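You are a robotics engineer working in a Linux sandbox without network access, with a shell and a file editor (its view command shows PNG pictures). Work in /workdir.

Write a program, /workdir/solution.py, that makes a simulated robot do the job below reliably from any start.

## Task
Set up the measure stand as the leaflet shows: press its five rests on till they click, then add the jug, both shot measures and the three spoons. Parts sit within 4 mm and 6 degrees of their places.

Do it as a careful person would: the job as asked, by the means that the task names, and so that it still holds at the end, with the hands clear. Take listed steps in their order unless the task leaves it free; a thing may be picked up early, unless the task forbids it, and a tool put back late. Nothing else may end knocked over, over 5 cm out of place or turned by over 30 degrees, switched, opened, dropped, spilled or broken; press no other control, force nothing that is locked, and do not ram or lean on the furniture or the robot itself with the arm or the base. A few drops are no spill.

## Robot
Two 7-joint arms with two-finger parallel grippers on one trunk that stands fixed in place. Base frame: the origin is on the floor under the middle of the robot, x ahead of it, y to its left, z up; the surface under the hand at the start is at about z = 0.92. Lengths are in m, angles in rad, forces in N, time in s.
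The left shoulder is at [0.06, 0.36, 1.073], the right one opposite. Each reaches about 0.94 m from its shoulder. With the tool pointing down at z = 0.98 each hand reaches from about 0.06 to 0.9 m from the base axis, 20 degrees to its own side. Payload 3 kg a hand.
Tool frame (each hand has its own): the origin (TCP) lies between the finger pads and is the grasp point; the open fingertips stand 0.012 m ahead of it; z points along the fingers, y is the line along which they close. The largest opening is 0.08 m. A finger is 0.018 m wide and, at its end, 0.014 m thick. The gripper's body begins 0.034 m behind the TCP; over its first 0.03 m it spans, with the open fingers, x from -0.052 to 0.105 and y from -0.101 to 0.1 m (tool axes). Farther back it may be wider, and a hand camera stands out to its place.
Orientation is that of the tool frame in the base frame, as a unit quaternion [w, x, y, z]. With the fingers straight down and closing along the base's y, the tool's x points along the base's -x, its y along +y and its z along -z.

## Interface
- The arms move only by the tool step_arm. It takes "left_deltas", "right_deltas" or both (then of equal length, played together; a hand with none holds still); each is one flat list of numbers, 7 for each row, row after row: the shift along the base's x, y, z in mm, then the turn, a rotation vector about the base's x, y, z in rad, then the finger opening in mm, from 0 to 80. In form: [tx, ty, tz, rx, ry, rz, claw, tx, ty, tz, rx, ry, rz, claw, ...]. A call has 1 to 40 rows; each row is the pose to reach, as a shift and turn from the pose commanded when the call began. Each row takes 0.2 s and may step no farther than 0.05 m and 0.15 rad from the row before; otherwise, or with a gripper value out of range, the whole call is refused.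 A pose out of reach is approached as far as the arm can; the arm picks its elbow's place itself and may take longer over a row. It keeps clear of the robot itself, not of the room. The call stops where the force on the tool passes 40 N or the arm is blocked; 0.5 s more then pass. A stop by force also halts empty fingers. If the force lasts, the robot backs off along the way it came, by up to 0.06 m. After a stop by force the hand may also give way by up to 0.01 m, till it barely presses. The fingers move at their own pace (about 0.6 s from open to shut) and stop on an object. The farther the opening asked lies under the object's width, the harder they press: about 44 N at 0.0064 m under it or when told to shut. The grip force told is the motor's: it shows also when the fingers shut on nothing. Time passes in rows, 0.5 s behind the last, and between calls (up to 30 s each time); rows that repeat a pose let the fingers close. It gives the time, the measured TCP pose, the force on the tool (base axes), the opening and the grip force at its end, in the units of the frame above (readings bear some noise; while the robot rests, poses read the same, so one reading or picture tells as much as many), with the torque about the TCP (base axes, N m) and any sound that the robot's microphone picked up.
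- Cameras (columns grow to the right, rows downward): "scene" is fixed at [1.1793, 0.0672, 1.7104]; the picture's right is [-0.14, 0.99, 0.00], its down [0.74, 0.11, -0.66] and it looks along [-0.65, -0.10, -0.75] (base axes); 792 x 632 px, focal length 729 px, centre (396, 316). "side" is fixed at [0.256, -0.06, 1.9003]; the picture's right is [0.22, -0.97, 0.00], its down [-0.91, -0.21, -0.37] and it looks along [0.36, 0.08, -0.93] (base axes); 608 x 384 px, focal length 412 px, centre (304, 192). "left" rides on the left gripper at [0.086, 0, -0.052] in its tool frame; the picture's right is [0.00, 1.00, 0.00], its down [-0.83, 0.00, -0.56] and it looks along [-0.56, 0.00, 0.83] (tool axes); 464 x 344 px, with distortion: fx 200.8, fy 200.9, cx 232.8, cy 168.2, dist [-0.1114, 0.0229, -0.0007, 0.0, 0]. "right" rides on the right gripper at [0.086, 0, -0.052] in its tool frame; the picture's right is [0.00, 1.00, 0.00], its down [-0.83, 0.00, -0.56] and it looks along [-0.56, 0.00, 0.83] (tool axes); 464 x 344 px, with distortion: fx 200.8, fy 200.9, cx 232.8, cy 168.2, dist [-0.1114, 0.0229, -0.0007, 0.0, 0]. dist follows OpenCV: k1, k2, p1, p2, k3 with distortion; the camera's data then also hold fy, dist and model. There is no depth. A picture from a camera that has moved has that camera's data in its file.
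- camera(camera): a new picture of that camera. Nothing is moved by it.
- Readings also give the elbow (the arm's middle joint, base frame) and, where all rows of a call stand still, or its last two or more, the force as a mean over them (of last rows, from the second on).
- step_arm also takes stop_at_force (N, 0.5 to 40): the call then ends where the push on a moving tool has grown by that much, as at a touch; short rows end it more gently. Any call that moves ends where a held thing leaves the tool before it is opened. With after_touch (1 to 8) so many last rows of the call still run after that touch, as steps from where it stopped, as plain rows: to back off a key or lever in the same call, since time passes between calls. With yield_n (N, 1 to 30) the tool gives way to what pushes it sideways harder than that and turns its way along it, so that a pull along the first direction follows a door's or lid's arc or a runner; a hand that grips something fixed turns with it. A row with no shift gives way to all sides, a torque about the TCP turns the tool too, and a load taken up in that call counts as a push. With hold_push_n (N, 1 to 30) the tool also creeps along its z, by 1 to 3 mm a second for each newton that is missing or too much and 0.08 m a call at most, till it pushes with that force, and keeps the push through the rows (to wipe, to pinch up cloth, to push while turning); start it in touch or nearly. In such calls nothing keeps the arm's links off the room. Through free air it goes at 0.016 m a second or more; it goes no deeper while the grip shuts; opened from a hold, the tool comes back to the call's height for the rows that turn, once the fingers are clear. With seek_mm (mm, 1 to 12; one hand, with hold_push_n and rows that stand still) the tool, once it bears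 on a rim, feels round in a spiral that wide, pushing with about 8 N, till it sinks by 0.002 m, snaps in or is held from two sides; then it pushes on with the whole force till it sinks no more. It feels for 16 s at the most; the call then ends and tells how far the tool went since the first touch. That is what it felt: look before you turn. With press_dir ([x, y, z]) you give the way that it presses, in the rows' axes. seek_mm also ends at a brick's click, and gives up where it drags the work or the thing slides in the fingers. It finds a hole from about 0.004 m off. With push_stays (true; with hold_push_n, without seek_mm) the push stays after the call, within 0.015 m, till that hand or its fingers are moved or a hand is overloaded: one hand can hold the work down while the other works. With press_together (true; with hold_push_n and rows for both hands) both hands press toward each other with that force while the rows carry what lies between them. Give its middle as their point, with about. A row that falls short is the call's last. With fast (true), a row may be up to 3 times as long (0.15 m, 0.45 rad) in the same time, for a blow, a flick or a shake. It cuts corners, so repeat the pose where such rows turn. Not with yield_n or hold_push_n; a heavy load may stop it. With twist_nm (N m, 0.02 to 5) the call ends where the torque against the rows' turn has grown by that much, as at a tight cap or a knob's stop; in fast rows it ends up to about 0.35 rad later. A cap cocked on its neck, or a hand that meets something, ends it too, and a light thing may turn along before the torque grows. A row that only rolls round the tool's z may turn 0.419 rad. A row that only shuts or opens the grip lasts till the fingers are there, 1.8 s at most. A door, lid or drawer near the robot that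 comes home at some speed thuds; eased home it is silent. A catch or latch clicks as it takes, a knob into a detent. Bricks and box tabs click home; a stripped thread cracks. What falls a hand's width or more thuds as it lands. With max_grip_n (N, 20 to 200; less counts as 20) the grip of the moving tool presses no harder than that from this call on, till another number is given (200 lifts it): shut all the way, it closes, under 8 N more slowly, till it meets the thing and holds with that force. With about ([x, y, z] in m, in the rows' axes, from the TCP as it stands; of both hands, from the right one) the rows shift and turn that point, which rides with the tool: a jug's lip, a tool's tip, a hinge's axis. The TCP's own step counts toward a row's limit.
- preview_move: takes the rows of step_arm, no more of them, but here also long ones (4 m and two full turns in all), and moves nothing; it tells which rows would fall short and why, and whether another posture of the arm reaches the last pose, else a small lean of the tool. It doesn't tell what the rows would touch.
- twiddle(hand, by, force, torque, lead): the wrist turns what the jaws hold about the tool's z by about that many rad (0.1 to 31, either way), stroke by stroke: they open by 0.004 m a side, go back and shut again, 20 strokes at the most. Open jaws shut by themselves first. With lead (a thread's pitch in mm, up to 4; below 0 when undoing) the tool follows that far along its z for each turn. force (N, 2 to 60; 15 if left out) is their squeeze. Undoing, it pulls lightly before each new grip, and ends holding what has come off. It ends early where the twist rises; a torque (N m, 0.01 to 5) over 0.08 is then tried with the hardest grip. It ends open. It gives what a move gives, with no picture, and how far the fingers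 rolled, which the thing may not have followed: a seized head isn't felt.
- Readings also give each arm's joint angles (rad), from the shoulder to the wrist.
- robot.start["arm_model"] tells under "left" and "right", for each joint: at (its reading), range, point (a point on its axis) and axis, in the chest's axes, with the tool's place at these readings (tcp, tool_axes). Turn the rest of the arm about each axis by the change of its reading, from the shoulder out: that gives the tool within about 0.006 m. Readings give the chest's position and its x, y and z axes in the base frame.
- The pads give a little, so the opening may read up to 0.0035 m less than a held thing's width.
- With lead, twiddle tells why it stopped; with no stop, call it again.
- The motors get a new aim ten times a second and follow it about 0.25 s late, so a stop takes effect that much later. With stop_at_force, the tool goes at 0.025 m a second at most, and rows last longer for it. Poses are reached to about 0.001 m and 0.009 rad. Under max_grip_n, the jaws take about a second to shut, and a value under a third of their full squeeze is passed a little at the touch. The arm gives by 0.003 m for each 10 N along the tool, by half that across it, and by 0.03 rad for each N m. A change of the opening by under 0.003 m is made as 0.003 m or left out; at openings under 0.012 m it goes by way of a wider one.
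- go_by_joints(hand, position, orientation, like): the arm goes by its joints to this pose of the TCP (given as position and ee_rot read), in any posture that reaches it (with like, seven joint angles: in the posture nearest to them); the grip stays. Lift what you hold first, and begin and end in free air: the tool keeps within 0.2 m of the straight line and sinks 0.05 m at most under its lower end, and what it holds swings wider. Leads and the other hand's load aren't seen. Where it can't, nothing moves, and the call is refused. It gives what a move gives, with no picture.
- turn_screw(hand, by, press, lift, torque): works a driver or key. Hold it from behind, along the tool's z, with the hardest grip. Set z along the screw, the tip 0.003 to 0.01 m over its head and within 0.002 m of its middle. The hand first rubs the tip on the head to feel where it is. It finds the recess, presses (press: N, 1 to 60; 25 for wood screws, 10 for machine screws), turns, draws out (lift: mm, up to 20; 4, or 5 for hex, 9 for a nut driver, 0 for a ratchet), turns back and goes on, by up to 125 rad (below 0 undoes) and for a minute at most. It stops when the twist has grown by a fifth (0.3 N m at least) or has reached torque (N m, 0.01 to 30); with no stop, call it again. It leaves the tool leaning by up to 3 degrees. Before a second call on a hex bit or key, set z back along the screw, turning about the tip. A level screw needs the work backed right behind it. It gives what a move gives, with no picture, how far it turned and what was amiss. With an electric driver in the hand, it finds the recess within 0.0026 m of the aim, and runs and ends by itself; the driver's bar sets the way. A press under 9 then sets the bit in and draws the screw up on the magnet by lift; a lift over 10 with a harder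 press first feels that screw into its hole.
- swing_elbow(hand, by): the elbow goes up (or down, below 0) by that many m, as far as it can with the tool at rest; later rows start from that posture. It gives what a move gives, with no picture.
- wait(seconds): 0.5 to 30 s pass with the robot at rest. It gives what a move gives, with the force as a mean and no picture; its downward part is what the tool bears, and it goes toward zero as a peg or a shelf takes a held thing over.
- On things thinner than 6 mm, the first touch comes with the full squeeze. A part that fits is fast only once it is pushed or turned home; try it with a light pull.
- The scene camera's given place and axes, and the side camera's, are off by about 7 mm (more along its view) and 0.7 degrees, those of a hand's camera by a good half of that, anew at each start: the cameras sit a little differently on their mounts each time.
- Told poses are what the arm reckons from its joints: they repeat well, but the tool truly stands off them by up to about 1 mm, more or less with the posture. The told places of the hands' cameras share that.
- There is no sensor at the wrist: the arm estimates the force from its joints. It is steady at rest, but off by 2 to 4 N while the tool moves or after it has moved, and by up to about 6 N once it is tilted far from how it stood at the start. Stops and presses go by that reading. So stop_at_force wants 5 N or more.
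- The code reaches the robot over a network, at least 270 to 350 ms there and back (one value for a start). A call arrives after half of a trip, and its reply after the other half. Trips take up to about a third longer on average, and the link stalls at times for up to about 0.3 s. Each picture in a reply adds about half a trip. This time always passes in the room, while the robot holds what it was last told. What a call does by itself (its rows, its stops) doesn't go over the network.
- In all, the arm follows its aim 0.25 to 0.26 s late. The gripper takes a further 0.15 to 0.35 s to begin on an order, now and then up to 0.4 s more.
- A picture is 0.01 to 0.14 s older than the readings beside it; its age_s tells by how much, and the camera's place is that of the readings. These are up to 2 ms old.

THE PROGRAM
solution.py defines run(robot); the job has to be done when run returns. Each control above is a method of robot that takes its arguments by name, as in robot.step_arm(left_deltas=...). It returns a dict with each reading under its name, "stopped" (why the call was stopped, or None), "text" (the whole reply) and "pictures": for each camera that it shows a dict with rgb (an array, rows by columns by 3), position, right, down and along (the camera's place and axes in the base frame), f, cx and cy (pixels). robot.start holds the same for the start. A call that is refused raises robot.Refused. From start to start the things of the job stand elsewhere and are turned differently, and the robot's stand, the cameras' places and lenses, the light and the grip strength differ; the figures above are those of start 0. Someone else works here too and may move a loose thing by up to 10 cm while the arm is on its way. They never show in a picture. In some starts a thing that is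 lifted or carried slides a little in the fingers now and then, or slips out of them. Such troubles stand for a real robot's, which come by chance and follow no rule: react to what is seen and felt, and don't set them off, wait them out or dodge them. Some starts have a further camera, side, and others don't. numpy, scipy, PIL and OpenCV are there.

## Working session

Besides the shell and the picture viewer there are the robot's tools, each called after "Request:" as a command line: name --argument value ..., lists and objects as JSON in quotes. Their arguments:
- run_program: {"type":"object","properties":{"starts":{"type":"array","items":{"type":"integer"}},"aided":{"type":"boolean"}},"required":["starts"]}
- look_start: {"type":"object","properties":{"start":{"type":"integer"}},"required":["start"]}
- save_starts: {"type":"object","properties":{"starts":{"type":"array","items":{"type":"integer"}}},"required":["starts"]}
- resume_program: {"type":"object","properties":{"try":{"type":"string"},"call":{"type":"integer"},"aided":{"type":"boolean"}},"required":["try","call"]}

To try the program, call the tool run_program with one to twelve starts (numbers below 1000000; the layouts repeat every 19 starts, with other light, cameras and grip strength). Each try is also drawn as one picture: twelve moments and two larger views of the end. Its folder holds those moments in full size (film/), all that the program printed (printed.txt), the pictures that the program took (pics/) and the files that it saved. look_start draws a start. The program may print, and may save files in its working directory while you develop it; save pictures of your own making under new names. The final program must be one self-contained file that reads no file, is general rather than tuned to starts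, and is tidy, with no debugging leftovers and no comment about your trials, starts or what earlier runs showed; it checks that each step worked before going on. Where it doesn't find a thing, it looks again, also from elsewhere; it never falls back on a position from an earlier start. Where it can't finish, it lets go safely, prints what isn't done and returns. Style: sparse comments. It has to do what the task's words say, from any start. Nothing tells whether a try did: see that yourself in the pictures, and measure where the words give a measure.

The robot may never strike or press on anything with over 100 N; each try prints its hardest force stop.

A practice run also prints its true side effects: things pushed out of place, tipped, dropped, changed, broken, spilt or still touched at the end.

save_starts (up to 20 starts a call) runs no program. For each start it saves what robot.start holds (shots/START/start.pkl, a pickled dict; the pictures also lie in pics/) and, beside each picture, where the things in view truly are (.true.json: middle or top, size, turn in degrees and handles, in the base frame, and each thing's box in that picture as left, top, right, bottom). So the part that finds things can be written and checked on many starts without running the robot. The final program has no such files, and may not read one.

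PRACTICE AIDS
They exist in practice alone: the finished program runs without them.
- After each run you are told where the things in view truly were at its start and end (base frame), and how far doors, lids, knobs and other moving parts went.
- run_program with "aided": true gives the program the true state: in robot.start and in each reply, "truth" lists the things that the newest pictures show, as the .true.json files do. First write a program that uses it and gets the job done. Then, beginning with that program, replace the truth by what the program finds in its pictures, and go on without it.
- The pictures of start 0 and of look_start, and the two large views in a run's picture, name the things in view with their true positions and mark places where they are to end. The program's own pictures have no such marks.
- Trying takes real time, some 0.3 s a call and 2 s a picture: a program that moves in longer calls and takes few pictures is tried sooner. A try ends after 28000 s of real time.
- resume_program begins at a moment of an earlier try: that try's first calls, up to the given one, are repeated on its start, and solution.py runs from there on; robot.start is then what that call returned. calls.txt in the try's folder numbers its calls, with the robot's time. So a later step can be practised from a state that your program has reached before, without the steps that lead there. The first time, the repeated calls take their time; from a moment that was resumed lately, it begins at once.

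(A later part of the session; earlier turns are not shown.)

View /workdir/v/a.png

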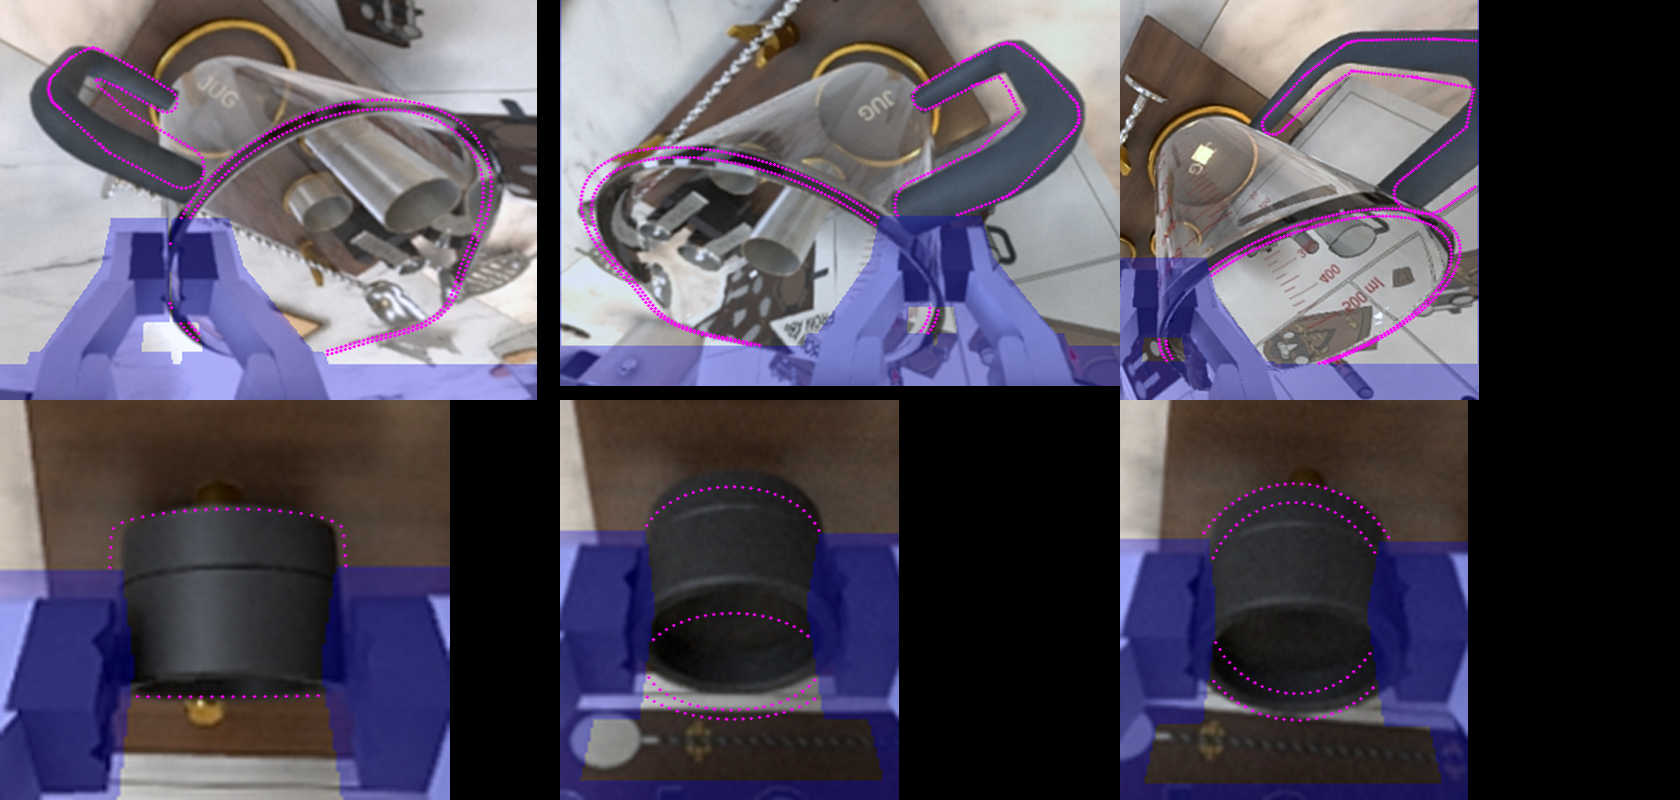

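```bash
cd /workdir && wc -l src/*.py && cat build.sh && ls dev runs | head -100
```

```text
  119 src/a_geom.py
  142 src/b_shapes.py
  210 src/c_vision.py
  120 src/d_find.py
  139 src/e_arm.py
  103 src/f_space.py
  268 src/g_parts.py
  142 src/h_plan.py
  222 src/i_bench.py
  237 src/j_job.py
 1702 total
#!/bin/bash
cd /workdir; cat src/[a-z]_*.py > solution.py; cp solution.py dev/sol.py
dev:
close.pkl
dbg.py
dv.py
exp.sh
head.py
lay.py
lg.sh
m003.pkl
m004.pkl
p.py
sol.py
t_cal.py
t_cal2.py
t_close.py
t_find.py
t_hand.py
t_pl2.py
t_plan.py
tn.py
vw.py
xbase.py

runs:
002_start0
003_start13
004_start1
005_start0
006_start4
008_start23
008_start33
009_start19
009_start20
009_start21
009_start24
009_start25
009_start27
009_start30
009_start31
009_start34
009_start36
010_start19
010_start25
011_start25
012_start25
013_start38
013_start39
013_start40
013_start41
013_start42
013_start43
013_start44
013_start45
013_start46
013_start47
014_start38
```

```bash
cd /workdir && cat src/a_geom.py src/b_shapes.py
```

```text
"""Sets up the measure stand as its leaflet shows.

Parts are found by fitting their shapes to the hand cameras' pictures. Poses are 4x4 matrices in
the base frame; a part's origin is the middle of its underside, with z up.
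"""
import copy
import dataclasses
import itertools

import cv2
import numpy as np
from scipy.ndimage import maximum_filter1d
from scipy.spatial import ConvexHull
from scipy.spatial.transform import Rotation

MM = 0.001
DEG = np.pi / 180
X, Y, Z = np.eye(3)
DOWN = np.diag([-1.0, 1, -1, 1])
HANDS = ("right", "left")


class Trouble(Exception):
    """A step did not work; the scene has to be looked at again."""


# ---------------------------------------------------------------- geometry

def first(item):
    return item[0]


def unit(v):
    return v / np.maximum(np.linalg.norm(v, axis=-1, keepdims=True), 1e-12)


def shift(*xyz):
    pose = np.eye(4)
    pose[:3, 3] = xyz[0] if len(xyz) == 1 else xyz
    return pose


def turn(vector, about=None):
    pose = np.eye(4)
    pose[:3, :3] = cv2.Rodrigues(np.asarray(vector, float))[0]
    if about is not None:
        pose[:3, 3] = about - pose[:3, :3] @ about
    return pose


def inv(pose):
    out = np.eye(4)
    out[:3, :3] = pose[:3, :3].T
    out[:3, 3] = -out[:3, :3] @ pose[:3, 3]
    return out


def apply(pose, points):
    return np.asarray(points) @ pose[:3, :3].T + pose[:3, 3]


def offset(a, b):
    """The turn and the shift, in base axes, that lead from pose a to pose b."""
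    return np.r_[Rotation.from_matrix(b[:3, :3] @ a[:3, :3].T).as_rotvec(), b[:3, 3] - a[:3, 3]]


def nudge(pose, step):
    return shift(step[3:]) @ turn(step[:3], pose[:3, 3]) @ pose


def distance(a, b):
    step = offset(a, b)
    return np.linalg.norm(step[3:]), np.linalg.norm(step[:3])


def wrap(angle, period=2 * np.pi):
    return (angle + period / 2) % period - period / 2


def yaw_of(pose):
    return np.arctan2(pose[..., 1, 0] - pose[..., 0, 1], pose[..., 0, 0] + pose[..., 1, 1])


def tilt_of(pose):
    return np.arccos(np.clip(pose[..., 2, 2], -1, 1))


def swing(a, b):
    """The least turn that takes direction a to direction b."""
    axis = np.cross(a, b)
    return turn(unit(axis) * np.arctan2(np.linalg.norm(axis), a @ b))


def directions(spacing):
    """Unit vectors spread evenly, about this angle apart."""
    n = int(4 * np.pi / spacing ** 2)
    z, angle = np.linspace(1, -1, n), np.arange(n) * np.pi * (3 - np.sqrt(5))
    return np.c_[np.sqrt(1 - z * z) * np.cos(angle), np.sqrt(1 - z * z) * np.sin(angle), z]


def disc(radius, step, levels=(0,)):
    """Shifts on a grid within a level circle, at each of these heights."""
    ticks = np.arange(-int(radius / step + 0.01), int(radius / step + 0.01) + 1) * step
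    return np.array([(x, y, z) for x in ticks for y in ticks for z in levels if np.hypot(x, y) <= radius * 1.2])


def box(xs, ys, zs):
    return np.array(list(itertools.product(xs, ys, zs)), float) * MM


def circle(r, z, x=0, y=0, ry=None, n=36):
    a = np.arange(n) * 2 * np.pi / n
    return np.c_[x + r * np.cos(a), y + (ry or r) * np.sin(a), np.full(n, z)] * MM


def lathe(profile, x=0, y=0, n=36):
    return np.vstack([circle(r, z, x, y, n=n) for r, z in profile])


# ---------------------------------------------------------------- shapes (sizes in mm)

class Shape:
    """Convex solids, whose joint outline shows, and wires: edges seen from the side they face.

    An edge's sign is 1 where the shape's colour lies inside it, -1 where outside, 0 if unknown.
    """

    def __init__(self, solids, wires=(), colour=None, glass=()):
        self.solids, self.wires, self.colour = solids, wires, colour
        self.bulk = [*solids, *glass]
        self.corners = np.vstack(self.bulk)
        self.middle = (self.corners.min(0) + self.corners.max(0)) / 2
        self.pivot = wires[0][0][1:].mean(0) if wires else self.middle
        self.radius = np.linalg.norm(self.corners - self.middle, axis=1).max()

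    def edges(self, relative, spacing):
        """Points, tangents and signs along the edges that a camera sees."""
        def flatten(points):
            seen = apply(relative, points)
            return seen[:, :2] / np.maximum(seen[:, 2:], 0.005)

        def walk(path):
            length = np.r_[0, np.cumsum(np.linalg.norm(np.diff(np.clip(flatten(path), -3, 3), axis=0), axis=1))]
            at = np.arange(min(spacing, length[-1]) / 2, length[-1], spacing)
            i = np.clip(np.searchsorted(length, at) - 1, 0, len(path) - 2)
            share = (at - length[i]) / np.maximum(length[i + 1] - length[i], 1e-9)
            return path[i] + share[:, None] * (path[i + 1] - path[i]), path[i + 1] - path[i]

        hulls, found = [], []
        for solid in self.solids:
            flat = flatten(solid)
            ring = cv2.convexHull(flat.astype(np.float32), returnPoints=False)[:, 0]
            ring = np.r_[ring, ring[0]]
            outward = unit(np.diff(flat[ring], axis=0))[:, ::-1] * [1, -1]
            hulls.append((outward, (outward * flat[ring[:-1]]).sum(1)))
            found.append(walk(solid[ring]))
        owner = np.concatenate([np.full(len(p), i) for i, (p, _) in enumerate(found)])
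        points, tangents = (np.vstack(a) for a in zip(*found))
        if len(hulls) > 1:
            normals = unit(flatten(points + 1e-3 * tangents) - flatten(points))[:, ::-1] * [1, -1]
            beside = flatten(points) + normals * 0.8 / FOCAL
            free = np.ones(len(points), bool)
            for i, (outward, limit) in enumerate(hulls):
                free &= (owner == i) | ((beside @ outward.T - limit).max(1) > 0)
            points, tangents = points[free], tangents[free]
        signs = np.ones(len(points))
        eye = inv(relative)[:3, 3]
        for wire, facing, sign in self.wires:
            if unit(eye - wire.mean(0)) @ facing > 0.15:
                more = walk(wire)
                points, tangents = np.vstack([points, more[0]]), np.vstack([tangents, more[1]])
                signs = np.r_[signs, np.full(len(more[0]), sign)]
        return points, tangents, signs


def loop(points, facing=Z, sign=0):
    return np.vstack([points[::-1], points[-1:]]), facing, sign


def finger_solids(gap):
    """The fingers in the tool frame."""
    half = gap / MM / 2
    finger = [np.vstack([box((-9, 9), (half, half + 14), (12,)), box((-9, 9), (half, half + 15), (-6,))]),
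              np.vstack([box((-9, 9), (half + 7, half + 15), (-4,)), box((-10.5, 10.5), (half + 8, half + 26.5), (-28,))]),
              box((-10.5, 10.5), (half, half + 26.5), (-24, -40))]
    return finger + [solid * [1, -1, 1] for solid in finger]


def fork_shape():
    corners = ((3, 24.3), (8.3, 24.3), (10.3, 37.9), (8.3, 37.9), (3, 30.8))
    prong = np.array([(x, y, z) for x, z in corners for y in (-2.9, 2.9)]) * MM
    return Shape([lathe([(8.45, 0), (8.45, 24.3)], n=24), prong, prong * [-1, 1, 1]], colour="brass")


def handle_rest_shape():
    blocks = (((-41.8, 41.8), 27.3), ((-14, 14), 33.9), ((33.2, 41.8), 33.9), ((-41.8, -33.2), 33.9))
    return Shape([box(xs, (-7, 7), (0, top)) for xs, top in blocks], colour="black")


def cup_shape(radius, height):
    return Shape([lathe([(radius, 0), (radius, height)])], [loop(circle(radius - 3.1, height))], "black")


def measure_shape(height):
    return Shape([lathe([(18.35, 0), (18.35, height)])], [loop(circle(17.9, height))])


def spoon_shape(radius, depth, length):
    bowl = lathe([(radius * np.sin(a), depth * (1 - np.cos(a))) for a in np.linspace(0.2, np.pi / 2, 6)], n=28)
    return Shape([bowl, box((-7.3, 7.3), (radius - 1, length), (depth - 1.4, depth))],
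                 [loop(circle(radius - 1, depth))])


def bar_spoon_shape():
    """Its origin is the middle of the shaft."""
    def rod(radius, start, end, n):
        return lathe([(radius, start), (radius, end)], n=n)[:, [0, 2, 1]]

    bowl = np.vstack([circle(14 * np.sin(a), 1 - 8.5 * np.cos(a), 0, -116, 21 * np.sin(a), 28)
                      for a in np.linspace(0.2, np.pi / 2, 4)])
    return Shape([bowl, rod(1.8, -96, 136, 8), rod(12.8, 134.8, 136.8, 24)],
                 [loop(circle(13.3, 1, 0, -116, 20.3))], "glitter")


def jug_shape():
    """Its handle points along y; of the clear body only the rim shows."""
    def rim(radius):
        points = circle(radius, 108, n=72)
        spout = np.exp(-(np.arctan2(points[:, 0], -points[:, 1]) / (18 * DEG)) ** 2)
        points[:, :2] *= 1 + spout[:, None] * 12.3 / radius
        return points

    ball = lathe([(5.9 * np.sin(a), 5.9 * np.cos(a)) for a in np.linspace(0.15, 3, 7)], n=12)
    path = np.array([(0, 54, 98.8), (0, 75, 99), (0, 90.4, 88), (0, 90, 65), (0, 87.2, 36), (0, 72, 27.7), (0, 47, 24)])
    handle = [np.vstack([ball + a * MM, ball + b * MM]) for a, b in zip(path, path[1:])]
    return Shape(handle, [loop(rim(51), Z, 1), loop(rim(48.6), Z, -1)], "dark", [np.vstack([circle(38, 0), rim(51)])])


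STAND_TOP, PEG_TOP = 14, 21.7
RINGS = {"jug": (16, 105, 40), "double measure": (40, 25, 20), "single measure": (-8, -12, 20)}
PEGS = ((-52, 90), (-52, -60), (46, -75), (-18, -75), (37.3, -135), (-9.8, -135))


def stand_shape():
    wires = [loop(circle(3.05, PEG_TOP, x, y, n=16), Z, -1) for x, y in PEGS]
    for x, y, r in RINGS.values():
        wires += [loop(circle(r - 0.25, PEG_TOP, x, y, n=64), Z, 1), loop(circle(r + 3.15, PEG_TOP, x, y, n=64), Z, -1)]
    return Shape([box((-67.2, 67.2), (-164.6, 164.6), (0, STAND_TOP - 0.4))], wires, "dark")


def ring_solids(x, y, radius):
    inner, outer = (circle(r, PEG_TOP, x, y, n=20) for r in (radius, radius + 3.3))
    return list(np.stack([inner, outer, np.roll(inner, 1, 0), np.roll(outer, 1, 0)], 1))


STAND = stand_shape()
STAND_BULK = [box((-67.5, 67.5), (-165, 165), (0, STAND_TOP)), *(circle(3, PEG_TOP, *peg) for peg in PEGS),
              *(solid for ring in RINGS.values() for solid in ring_solids(*ring))]
BOARD = Shape([box((-25, 25), (-155, 155), (0, 8))], glass=[circle(3, 12, 0, y) for y in (135, 90, 35, -25, -73, -137)])
```

```bash
cd /workdir && cat src/c_vision.py
```

```text
# ---------------------------------------------------------------- pictures

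FOCAL, MIDDLE, SIZE = 200.0, np.array([260.0, 182.0]), (520, 364)
TABLE = 0.92
AREA, CELL, GRID = np.array([[0.15, -0.75], [1.05, 0.85]]), 2 * MM, (450, 800)


class View:
    """A hand camera's picture, undistorted and white-balanced."""

    def __init__(self, picture, hand, tool, gap, mounts):
        self.hand, self.tool, self.gap, self.mounts = hand, tool, gap, mounts
        axes = np.c_[picture["right"], picture["down"], picture["along"]]
        self.told = shift(picture["position"])
        self.told[:3, :3] = Rotation.from_matrix(axes).as_matrix()
        lens = np.array([[picture["f"], 0, picture["cx"]],
                         [0, picture.get("fy", picture["f"]), picture["cy"]], [0, 0, 1]])
        ideal = np.array([[FOCAL, 0, MIDDLE[0]], [0, FOCAL, MIDDLE[1]], [0, 0, 1]])
        u, v = cv2.initUndistortRectifyMap(lens, np.array(picture.get("dist", [0.0] * 5), float),
                                           None, ideal, SIZE, cv2.CV_32F)
        rgb = np.ascontiguousarray(picture["rgb"], np.float32)
        rgb = cv2.remap(rgb, u, v, cv2.INTER_CUBIC, borderMode=cv2.BORDER_REPLICATE)
        rows, columns = picture["rgb"].shape[:2]
        self.framed = (u > 2) & (u < columns - 3) & (v > 2) & (v < rows - 3)
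        self.framed[[0, -1]] = self.framed[:, [0, -1]] = False
        self.framed[int(MIDDLE[1] + 0.72 * FOCAL):] = False
        self.clear = self.framed & ~self.cover([apply(tool, solid) for solid in finger_solids(gap)], 3)
        self.rgb, self.cache = np.clip(rgb, 0, 255) / self._white(rgb), {}

    def without(self, solids, outlines=()):
        """The view less what these solids cover and the edges of these (shape, pose) pairs."""
        lines = np.zeros(SIZE[::-1], np.uint8)
        for shape, pose in outlines:
            u, v = np.round(Contour(shape, pose, self, 1.0).uv).astype(int).T
            lines[v, u] = 1
        view = copy.copy(self)
        view.cache = {}
        view.clear = self.clear & ~self.cover(solids, 2) & (cv2.dilate(lines, np.ones((3, 3), np.uint8)) == 0)
        return view

    def _white(self, rgb):
        pixels = rgb[::3, ::3][self.clear[::3, ::3]]
        pale = pixels[pixels.min(1) >= np.percentile(pixels.min(1), 70)]
        return np.maximum(np.median(pale, 0), 30).astype(np.float32)

    @property
    def pose(self):
        return self.told @ self.mounts[self.hand]

    def project(self, points):
        seen = apply(inv(self.pose), points)
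        return FOCAL * seen[..., :2] / np.maximum(seen[..., 2:], 0.005) + MIDDLE

    def cover(self, solids, grow=0):
        mask = np.zeros(SIZE[::-1], np.uint8)
        for solid in solids:
            if apply(inv(self.pose), solid)[:, 2].min() > 0.005:
                hull = cv2.convexHull(np.clip(self.project(solid), -4000, 4000).astype(np.float32))
                cv2.fillConvexPoly(mask, np.round(hull * 8).astype(np.int32), 1, shift=3)
        if grow:
            mask = cv2.dilate(mask, np.ones((2 * grow + 1, 2 * grow + 1), np.uint8))
        return mask > 0

    def from_above(self, image, height):
        """An image laid out on a level plane, and how much it counts there."""
        camera = inv(self.pose)
        lens = np.array([[FOCAL, 0, MIDDLE[0]], [0, FOCAL, MIDDLE[1]], [0, 0, 1]])
        plane = lens @ np.c_[camera[:3, 1] * CELL, camera[:3, 0] * CELL, apply(camera, [*AREA[0], height])]
        rays = np.dstack([*np.meshgrid(*(np.arange(n) for n in SIZE)), np.ones(SIZE[::-1])]) @ np.linalg.inv(lens).T
        weight = (ramp(-unit(rays) @ self.pose[2, :3], 0.5, 0.75) * self.clear).astype(np.float32)
        return [cv2.warpPerspective(a, plane, GRID[::-1], flags=cv2.INTER_LINEAR | cv2.WARP_INVERSE_MAP)
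                for a in (image, weight)]

    def tone(self, colour):
        """How well each pixel has this colour, from 0 to 1."""
        if colour not in self.cache:
            r, g, b = cv2.GaussianBlur(self.rgb, (0, 0), 0.7).transpose(2, 0, 1)
            self.cache[colour] = COLOURS[colour](r, g, b).astype(np.float32)
        return self.cache[colour]

    def slope(self, colour):
        """A tone's gradient (with no colour, the edges of any kind) and whether the pixel is clear."""
        if ("slope", colour) not in self.cache:
            if colour:
                field = np.dstack(gradient(self.tone(colour), 1.2)) * 3.5
            else:
                field = edge_field(self.rgb)
            self.cache["slope", colour] = np.dstack([field * self.clear[..., None], self.clear]).astype(np.float32)
        return self.cache["slope", colour]


def gradient(image, blur):
    image = cv2.GaussianBlur(image, (0, 0), blur)
    return [cv2.Sobel(image, -1, *d, scale=0.125) for d in ((1, 0), (0, 1))]


def edge_field(rgb):
    """Edges of either sign, as vectors of twice their normal's angle."""
    gx, gy = gradient(rgb, 0.6)
    mean = np.full((1, 3), 1 / 3, np.float32)
    along, across = cv2.transform(gx * gx - gy * gy, mean), cv2.transform(2 * gx * gy, mean)
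    field = np.dstack([along, across]) / (cv2.magnitude(along, across) + 0.025 ** 2)[..., None]
    return cv2.GaussianBlur(field, (0, 0), 0.7)


def ramp(value, zero, one):
    return np.clip((value - zero) / (one - zero), 0, 1)


COLOURS = {
    "dark": lambda r, g, b: 3 * (1 - r),
    "black": lambda r, g, b: ramp(g, 0.55, 0.38) * ramp((r + 0.05) / (b + 0.05), 1.33, 1.16),
    "brass": lambda r, g, b: ramp((g - b) / (r + 0.05), 0.255, 0.34) * ramp(r - b, 0.1, 0.2),
    "glitter": lambda r, g, b: ramp(np.sqrt(np.abs(cv2.cornerMinEigenVal(np.ascontiguousarray(g), 3))), 0.004, 0.02),
    "walnut": lambda r, g, b: ramp((r + 0.02) / (g + 0.02), 1.12, 1.25) * ramp(g, 0.65, 0.5),
    "beech": lambda r, g, b: ramp((r + 0.02) / (b + 0.02), 1.3, 1.5) * ramp(g, 0.35, 0.5),
}


def pick(image, uv):
    """The pixels nearest to these places."""
    u = np.clip((uv[..., 0] + 0.5).astype(np.int32), 0, SIZE[0] - 1)
    v = np.clip((uv[..., 1] + 0.5).astype(np.int32), 0, SIZE[1] - 1)
    return image[v, u]


def sample(image, uv):
    uv = uv.astype(np.float32)
    return cv2.remap(image, uv[..., 0], uv[..., 1], cv2.INTER_LINEAR)


class Contour:
    """Where a shape's edges should be in a view: points, pixels and outward normals."""

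    def __init__(self, shape, pose, view, spacing=3.0, masked=True):
        camera = view.pose
        relative = inv(camera) @ pose
        points, tangents, signs = shape.edges(relative, spacing / FOCAL)
        seen, tangents = apply(relative, points), tangents @ relative[:3, :3].T
        depth = np.maximum(seen[:, 2:], 0.005)
        flat = seen[:, :2] / depth
        along = unit(tangents[:, :2] - flat * tangents[:, 2:])
        normal = np.c_[along[:, 1], -along[:, 0]]
        uv = FOCAL * flat + MIDDLE
        keep = pick(view.clear if masked else view.framed, uv) & (seen[:, 2] > 0.02)
        self.uv, self.normal, self.signs, self.seen, self.points = uv, normal, signs, seen, apply(camera, seen)
        self.pull_seen = FOCAL * np.c_[normal, -(normal * flat).sum(1)] / depth
        self.pull = self.pull_seen @ camera[:3, :3].T
        self.keep(keep)

    def keep(self, which):
        for name, values in list(vars(self).items()):
            setattr(self, name, values[which])

    def search(self, view, reach, colour=None):
        """How far out along each normal the picture's edge lies (px), and how clear it is."""
        steps = np.arange(-reach - 1.5, reach + 1.6, 0.5)
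        line = self.uv[:, None] + steps[:, None] * self.normal[:, None]
        side = self.normal[:, None, ::-1] * [1, -1]
        image = view.tone(colour) if colour else view.rgb
        profile = sum(sample(image, line + k * side) for k in (-1, 0, 1)) / 3
        change = profile[:, :-2] - profile[:, 2:]
        edge = change * self.signs[:, None] * 0.3 if colour else np.sqrt((change ** 2).mean(2))
        edge = np.maximum(edge, 0) * pick(view.clear, line[:, 1:-1])
        before, peak, after = edge[:, :-2], edge[:, 1:-1], edge[:, 2:]
        strength = peak / (peak + 0.04) * (peak > before) * (peak >= after) * (peak > 0.012)
        best = np.argmax(strength * np.exp(-0.7 * (steps[2:-2] / reach) ** 2), 1)
        at = np.arange(len(best)), best
        bend = np.minimum(before[at] - 2 * peak[at] + after[at], -1e-6)
        return steps[2:-2][best] + np.clip(0.25 * (before[at] - after[at]) / bend, -0.3, 0.3), strength[at]


def spread(turns, shifts):
    return np.r_[np.broadcast_to(turns, 3) * DEG, np.broadcast_to(shifts, 3) * MM]


def fit(shape, pose, views, slack, reaches=(4, 3, 2, 2, 1.5), colour=None, calibrate=False, prior=None, axes=np.eye(3)):
    """Moves a pose till the shape's edges lie on the pictures' edges.

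    slack is how far it may stray from the prior, in these axes; with calibrate the cameras' mounts are fitted too.
    """
    prior = pose if prior is None else prior
    hands = sorted({v.hand for v in views}) if calibrate else []
    stiffness = np.diag(np.r_[slack, np.tile(spread(0.5, (4, 4, 8)), len(hands))] ** -2.0)
    both = np.kron(np.eye(2), axes)
    stiffness[:6, :6] = both @ stiffness[:6, :6] @ both.T
    for reach in reaches:
        strayed = np.concatenate([offset(prior, pose)] + [offset(np.eye(4), views[0].mounts[h]) for h in hands])
        normal, pull = stiffness.copy(), -stiffness @ strayed
        for view in views:
            contour = Contour(shape, pose, view)
            if len(contour.uv) < 4:
                continue
            gap, strength = contour.search(view, reach, colour)
            weight = strength ** 2 / (1 + (gap / (0.45 * reach)) ** 2) ** 2
            rows = np.zeros((len(gap), len(stiffness)))
            rows[:, :6] = np.c_[np.cross(contour.points - pose[:3, 3], contour.pull), contour.pull]
            if calibrate:
                at = 6 + 6 * hands.index(view.hand)
                rows[:, at:at + 6] = -np.c_[np.cross(contour.seen, contour.pull_seen), contour.pull_seen]
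            normal += (rows.T * weight) @ rows
            pull += (rows.T * weight) @ gap
        step = np.linalg.solve(normal, pull)
        pose = nudge(pose, step[:6])
        for i, hand in enumerate(hands):
            mounts = views[0].mounts
            mounts[hand] = mounts[hand] @ nudge(np.eye(4), step[6 + 6 * i:12 + 6 * i])
    return pose
```

```bash
cd /workdir && cat src/d_find.py src/e_arm.py src/f_space.py
```

```text
# ---------------------------------------------------------------- searching

def peaks(score, apart, least, count):
    """The places on the table where a map is highest."""
    score, found = score.copy(), []
    while len(found) < count:
        _, top, _, (j, i) = cv2.minMaxLoc(score)
        if top < least:
            break
        found.append(np.array([*(AREA[0] + np.array([i, j]) * CELL), TABLE]))
        cv2.circle(score, (j, i), int(apart / CELL), -1, -1)
    return found


def colour_map(views, colour, height):
    layers = [view.from_above(view.tone(colour), height) for view in views]
    return sum(tone * weight for tone, weight in layers) / (sum(weight for _, weight in layers) + 0.2)


def outline_map(shape, lie, views):
    """Where a shape's rim, or else its outline from above, is found in the views."""
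    if lie[2, 2] > 0.7:
        path = shape.wires[0][0]
        points, tangents = (path[1:] + path[:-1]) / 2, np.diff(path, axis=0)
    else:
        points, tangents, _ = shape.edges(inv(shift(0, 0, 1) @ DOWN) @ lie, 3 * MM)
    points, tangents = apply(lie, points), tangents @ lie[:3, :3].T
    layers = [view.from_above(view.rgb, TABLE + np.median(points[:, 2])) for view in views]
    field = sum(edge_field(rgb) * weight[..., None] for rgb, weight in layers)
    field /= (sum(weight for _, weight in layers) + 0.3)[..., None]
    radii = np.hypot(points[:, 0], points[:, 1])
    half, best = int(radii.max() / CELL) + 2, np.zeros(GRID, np.float32)
    for yaw in np.arange(0, 2 * np.pi, 0.003 / np.clip(np.ptp(radii), 0.0001, 0.02)):
        cells = np.round(apply(turn(Z * yaw), points)[:, :2] / CELL).astype(int) + half
        doubled = np.exp(-2j * (np.arctan2(tangents[:, 1], tangents[:, 0]) + yaw)) / len(points)
        kernel = np.zeros((2 * half + 1, 2 * half + 1), complex)
        np.add.at(kernel, tuple(cells.T), doubled)
        best = np.maximum(best, cv2.filter2D(field[..., 0], -1, kernel.real) + cv2.filter2D(field[..., 1], -1, kernel.imag))
    return best


def sweep(shape, poses, views, slides=np.zeros((1, 3))):
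    """Tries each pose with these shifts; gives (score, pose) at its best place, best first."""
    ranked = []
    for pose in poses:
        total, count = np.zeros(len(slides)), np.full(len(slides), 10.0)
        for view in views:
            contour = Contour(shape, pose, view, 4.0, masked=False)
            if shape.colour:
                contour.keep(contour.signs != 0)
            if len(contour.uv) < 4:
                continue
            seen = contour.seen.astype(np.float32) + (slides @ view.pose[:3, :3]).astype(np.float32)[:, None]
            uv = FOCAL * seen[..., :2] / np.maximum(seen[..., 2:], 0.005) + MIDDLE.astype(np.float32)
            field = cv2.remap(view.slope(shape.colour), uv, None, cv2.INTER_NEAREST)
            nx, ny = contour.normal.T.astype(np.float32)
            if shape.colour:
                value = np.clip(-(field[..., 0] * nx + field[..., 1] * ny) * contour.signs, -1, 0.8)
            else:
                value = field[..., 0] * (nx * nx - ny * ny) + field[..., 1] * (2 * nx * ny)
            total += value.sum(1)
            count += (field[..., 2].sum(1) + len(nx)) / 2
        best = np.argmax(total / count)
        ranked.append((total[best] / count[best], shift(slides[best]) @ pose))
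    return sorted(ranked, key=first, reverse=True)


def agreement(shape, pose, views):
    """The share of a shape's edges that the pictures show, less where its colour is missing."""
    found = count = 0
    for view in views:
        contour = Contour(shape, pose, view)
        if shape.colour:
            contour.keep(contour.signs != 0)
        if len(contour.uv) < 4:
            continue
        gap, strength = contour.search(view, 1.5)
        value = ramp(strength, 0.25, 0.55) * np.exp(-(gap / 1.2) ** 2)
        if shape.colour == "glitter":
            value *= pick(view.tone("glitter"), contour.uv)
        if shape.colour in ("black", "brass"):
            inside = view.cover([apply(pose, s) for s in shape.solids]) & view.clear
            beside = pick(view.tone(shape.colour), contour.uv + 2.5 * contour.normal)
            value *= (1 - 0.6 * beside) * ramp(view.tone(shape.colour)[inside].sum() / (inside.sum() + 1), 0.2, 0.65)
        found, count = found + value.sum(), count + len(value)
    return found / (count + 10)


def find_slab(shape, colour, views):
    """A long board lying on the table, roughly crosswise."""
    size = np.ptp(shape.solids[0], axis=0)
    score = cv2.blur(colour_map(views, colour, TABLE + 0.01), (int(size[1] / CELL), int(size[0] / CELL)))
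    outline, best = Shape(shape.solids, colour=colour), (0, None)
    for seed in peaks(score, 0.08, 0.25, 2):
        poses = [shift(seed) @ turn(Z * yaw * DEG) for yaw in range(-40, 41, 2)]
        best = max(best, sweep(outline, poses, views, disc(0.04, 0.004))[0], key=first)
    if best[0] < 0.2:
        return None
    slack = spread((0.05, 0.05, 3), (8, 8, 0.2))
    pose = fit(outline, best[1], views, slack, (8, 6, 4), colour)
    pose = sweep(outline, [pose @ shift(Y * along) for along in np.arange(-0.06, 0.06, 0.003)], views)[0][1]
    return fit(outline, pose, views, slack, (6, 4, 3), colour)


def fit_stand(views, calibrate):
    """Finds the stand in one hand's views; with calibrate also how that hand's camera sits on its mount."""
    mounts, hand = views[0].mounts, views[0].hand
    guesses = [pose for pose in (find_slab(STAND, "walnut", [view]) for view in views) if pose is not None]
    prior = nudge(guesses[0], np.median([offset(guesses[0], guess) for guess in guesses], 0))
    prior[2, 3] = TABLE
    slab, slack, found = Shape(STAND.solids), spread((0.05, 0.05, 3), (10, 10, 0.7)), []
    stages = ((slab, "walnut", (16, 12, 8, 6, 4)), (slab, "dark", (8, 6, 4)), (STAND, "dark", (6, 5, 4, 3, 2, 2)))
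    for mount in [shift(Z * depth * MM) for depth in (0, -8, 8)] if calibrate else [mounts[hand]]:
        mounts[hand], stand = mount, prior
        for shape, colour, reaches in stages:
            stand = fit(shape, stand, views, slack, reaches, colour, calibrate, prior)
        found.append((agreement(STAND, stand, views), stand, mounts[hand]))
    _, stand, mounts[hand] = max(found, key=first)
    stand = fit(STAND, stand, views, slack, (4, 3, 3, 2, 2, 2, 1.5, 1.5), "dark", calibrate, prior)
    return agreement(STAND, stand, views), stand
# ---------------------------------------------------------------- arms

def tool_pose(position, yaw=0.0, pitch=0.0, roll=0.0):
    """Fingers down; a positive pitch swings them toward the camera's side."""
    return shift(position) @ turn(Z * yaw) @ turn(X * roll) @ turn(Y * pitch) @ DOWN


class Arm:
    def __init__(self, rig, hand):
        self.rig, self.hand = rig, hand
        self.side = 1 if hand == "left" else -1
        self.opening, self.shunned = 0.08, []
        self.parking = tool_pose([0.35, 0.55 * self.side, 1.22])
        start = rig.robot.start
        self.shoulder = start["chest position"] + start["arm_model"][hand]["point"][0] @ np.array(start["chest axes"])

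    def reading(self, name):
        return np.array(self.rig.reply[f"{self.hand}_{name}"], float)

    @property
    def pose(self):
        pose = shift(self.reading("position"))
        pose[:3, :3] = Rotation.from_quat(np.roll(self.reading("ee_rot"), -1)).as_matrix()
        return pose

    @property
    def gap(self):
        return float(self.reading("finger_gap"))

    def wrist(self, poses):
        """Where the forearm ends at these tool poses."""
        along = poses[..., :3, 2]
        flange = poses[..., :3, 3] - 0.207 * along
        back = self.shoulder - flange
        return flange + 0.088 * unit(back - (back * along).sum(-1, keepdims=True) * along)

    def stretch(self, poses):
        """How far the arm is stretched at these tool poses: 0 is folded, 1 is straight."""
        return (np.linalg.norm(self.wrist(poses) - self.shoulder, axis=-1) - 0.22) / (0.719 - 0.22)

    def reaches(self, poses):
        return np.abs(self.stretch(poses) - 0.53) < 0.45

    def twist(self, poses):
        """How far the wrist is wound from the middle of its range."""
        reach = poses[..., :3, 3] - self.shoulder
        return wrap(yaw_of(poses @ DOWN) - np.arctan2(reach[..., 1], reach[..., 0]) + self.side * np.pi / 4)

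    def wind(self, pose):
        """The pose's yaw, counted within the wrist's range, and its lean."""
        reach = pose[:3, 3] - self.shoulder
        yaw = np.arctan2(reach[1], reach[0]) - self.side * np.pi / 4 + self.twist(pose)
        return yaw, Rotation.from_matrix((turn(-Z * yaw) @ pose @ DOWN)[:3, :3]).as_rotvec()

    def between(self, a, b, speed=0.045, spin=0.14):
        """Poses from a to b that never wind the wrist past its ends."""
        (yaw_a, lean_a), (yaw_b, lean_b) = self.wind(a), self.wind(b)
        if abs(wrap(yaw_b - yaw_a)) < 0.3:
            yaw_b = yaw_a + wrap(yaw_b - yaw_a)
        n = int(max(distance(a, b)[0] / speed, (abs(yaw_b - yaw_a) + np.linalg.norm(lean_b - lean_a)) / spin)) + 1
        return [shift(a[:3, 3] + k * (b - a)[:3, 3]) @ turn(Z * (yaw_a + k * (yaw_b - yaw_a)))
                @ turn(lean_a + k * (lean_b - lean_a)) @ DOWN for k in np.arange(1, n + 1) / n]

    def path(self, waypoints, speed=0.045, spin=0.14):
        path = [self.pose]
        for waypoint in waypoints:
            path += self.between(path[-1], waypoint, speed, spin)
        return path[1:]

    def rows(self, poses):
        here, rows, last = self.pose, [], np.zeros(3)
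        for pose in poses:
            step = offset(here, pose)
            last = min((step[:3] + k * 2 * np.pi * unit(step[:3]) for k in (0, 1, -1)),
                       key=lambda vector: np.linalg.norm(vector - last))
            rows += [*(step[3:] / MM), *last, self.opening / MM]
        return {f"{self.hand}_deltas": [float(x) for x in rows]}

    def send(self, poses, **options):
        for i in range(0, len(poses), 20):
            reply = self.rig.call("step_arm", **self.rows(poses[i:i + 20]), **options)
            if reply["stopped"]:
                break
        return reply

    def move(self, *waypoints, speed=0.045, **options):
        return self.send(self.path(waypoints, speed), **options)

    def can_follow(self, waypoints):
        try:
            reply = self.rig.robot.preview_move(**self.rows(self.path(waypoints, 0.2, 0.6)))
        except self.rig.robot.Refused:
            return False
        return "would fall short" not in reply["text"]

    def touch(self, target, force):
        """Goes gently toward a pose; gives how far short of it something stopped the tool."""
        self.move(target, speed=0.005, stop_at_force=force)
        return distance(self.pose, target)[0]

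    def push(self, force, **options):
        return self.send([self.pose] * 10, hold_push_n=force, press_dir=[0, 0, -1], **options)

    def settle(self, target):
        """Takes out what the arm lags behind its aim."""
        for _ in range(3):
            gone, turned = distance(self.pose, target)
            if gone < 0.45 * MM and turned < 0.006 or gone > 0.01:
                return
            self.send([target])

    def set_fingers(self, opening, **options):
        self.opening = float(np.clip(opening, 0, 0.08))
        return self.send([self.pose] * 2, **options)


class Rig:
    """The robot, with its latest reply."""

    def __init__(self, robot):
        self.robot, self.reply = robot, robot.start
        self.arms = {hand: Arm(self, hand) for hand in HANDS}
        self.mounts = {hand: np.eye(4) for hand in HANDS}
        self.clicked = False

    def call(self, name, **arguments):
        try:
            self.reply = getattr(self.robot, name)(**arguments)
        except self.robot.Refused as refusal:
            raise Trouble(f"{name} was refused: {refusal}")
        self.clicked |= any(word in str(self.reply.get("heard")) for word in ("snap", "click"))
        return self.reply

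    def look(self, hand):
        arm = self.arms[hand]
        picture = self.robot.camera(camera=hand)["pictures"][hand]
        return View(picture, hand, arm.pose, arm.gap, self.mounts)


# ---------------------------------------------------------------- free space

LEAFLET = [box((x, 215), (-212, 212), (max((x - 78) / 0.51, 30),)) for x in range(79, 215, 2)]
# The bar's other things, in the stand's frame: bottles and shaker behind, tools and fruit at the sides.
SURROUNDINGS = [*(circle(41, 300, 224, y) for y in (273, 393, 503)), box((224, 400), (-900, 900), (300,)),
                box((184, 400), (560, 900), (300,)), box((148, 224), (-900, -212), (200,)),
                box((-60, 150), (-900, -203), (16,)), box((-152, 0), (-900, -323), (24,)),
                box((-250, 200), (610, 900), (80,))]


def skin(solid, spacing):
    """Points all over a convex solid."""
    points = []
    for a, b, c in solid[ConvexHull(solid, qhull_options="QJ").simplices]:
        n = int(np.linalg.norm([b - a, c - b, a - c], axis=1).max() / spacing) + 1
        i, j = np.triu_indices(n + 1)
        points.append(a + (np.outer(i, b - a) + np.outer(j - i, c - a)) / n)
    points = np.vstack([solid, *points])
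    thinned = np.unique(np.round(points / spacing).astype(int), axis=0, return_index=True)[1]
    return np.vstack([solid, points[thinned]])


CAMERA = apply(shift(0.086, 0, -0.052) @ turn(-Y * 34 * DEG), box((-13, 13), (-13, 13), (0, -26)))
BODY = np.vstack([skin(solid, 0.011) for solid in (
    box((-32, 32), (-102, 102), (-35, -100)), box((-52, -32), (-18, 18), (-45.5, -100)),
    CAMERA, box((32, 108), (-13, 13), (-75, -125)))]
    + [skin(lathe([(45, -100), (62, -150), (75, -270)], n=16), 0.025)])
FINGER = np.vstack([skin(solid, 0.004) for solid in finger_solids(0)[:3]])


def finger_points(gap):
    finger = FINGER + Y * gap / 2
    return np.vstack([finger, finger * [1, -1, 1]])


FINGER_SWEEP = np.vstack([finger_points(gap) for gap in (0, 0.04, 0.08)])


class Space:
    """A height map of what stands on the table."""

    def __init__(self, anchor, solids):
        heights = np.zeros(GRID, np.float32)
        solids = [apply(anchor, solid) for solid in LEAFLET + SURROUNDINGS] + list(solids)
        for solid in sorted(solids, key=lambda s: s[:, 2].max()):
            hull = cv2.convexHull(((solid[:, :2] - AREA[0]) / CELL)[:, ::-1].astype(np.float32))
            cv2.fillConvexPoly(heights, np.round(hull * 8).astype(np.int32), float(solid[:, 2].max() - TABLE), shift=3)
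        self.heights, self.grown = heights, {0: heights}

    def height(self, spot):
        return -self.room(np.array([[*spot[:2], TABLE]]), 0)

    def levels(self, spot, radius, highest):
        """The heights over the table at which something near this spot may rest."""
        reach = int(radius / CELL)
        i, j = np.clip((spot[:2] - AREA[0]) / CELL, reach, np.array(GRID) - reach - 1).astype(int)
        near = np.minimum(self.heights[i - reach:i + reach + 1, j - reach:j + reach + 1], highest)
        return np.arange(near.min(), near.max() + 0.002, 0.004)

    def room(self, points, margin):
        """How far the lowest of these points is over what lies within the margin (in cells) of it."""
        if margin not in self.grown:
            reach = np.arange(-margin, margin + 1)
            disc = np.hypot(*np.meshgrid(reach, reach)) <= margin + 0.3
            self.grown[margin] = cv2.dilate(self.heights, disc.astype(np.uint8))
        heights = self.grown[margin]
        i, j = (np.clip(((points[..., k] - AREA[0, k]) / CELL + 0.5).astype(np.int32), 0, heights.shape[k] - 1)
                for k in (0, 1))
        return (points[..., 2] - TABLE - heights[i, j]).min(-1)

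    def room_at(self, poses, points, margin):
        poses = np.asarray(poses, np.float32)
        return self.room(points.astype(np.float32) @ poses[..., :3, :3].swapaxes(-1, -2) + poses[..., None, :3, 3], margin)

    def safe_height(self, poses, load=None):
        """The least heights of the TCP at which the hand, open or with its load, passes freely."""
        poses = np.asarray(poses)
        room = np.minimum(self.room_at(poses, BODY, 7) - 0.016,
                          self.room_at(poses, FINGER_SWEEP if load is None else load, 5) - 0.01)
        return poses[..., 2, 3] - room

    def above(self, pose, rise=0.0, load=None):
        """The first free pose straight over this one."""
        return at_height(shift(Z * rise) @ pose, self.safe_height(pose, load))

    def route(self, arm, start, goal, load=None):
        """Poses that lead up, across and down, no higher than need be."""
        ways = []
        for corner in (goal, shift((start - goal)[:3, 3]) @ goal, shift((goal - start)[:3, 3]) @ start):
            way = [start, *arm.between(start, corner, 0.03), *arm.between(corner, goal, 0.03)]
            heights = maximum_filter1d(self.safe_height(way, load), 3)
            if load is None and distance(start, goal)[0] > 0.12:
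                heights = np.maximum(heights, TABLE + 0.135)
            heights = np.minimum(np.maximum.accumulate(heights), np.maximum.accumulate(heights[::-1])[::-1])
            way = [at_height(pose, height) for pose, height in zip(way, heights)]
            ways.append((heights.max() + 0.015 * bool(ways) + (not arm.reaches(np.array(way)).all()), way))
        return min(ways, key=first)[1]


def at_height(pose, height):
    return shift(0, 0, max(height - pose[2, 3], 0)) @ pose
```

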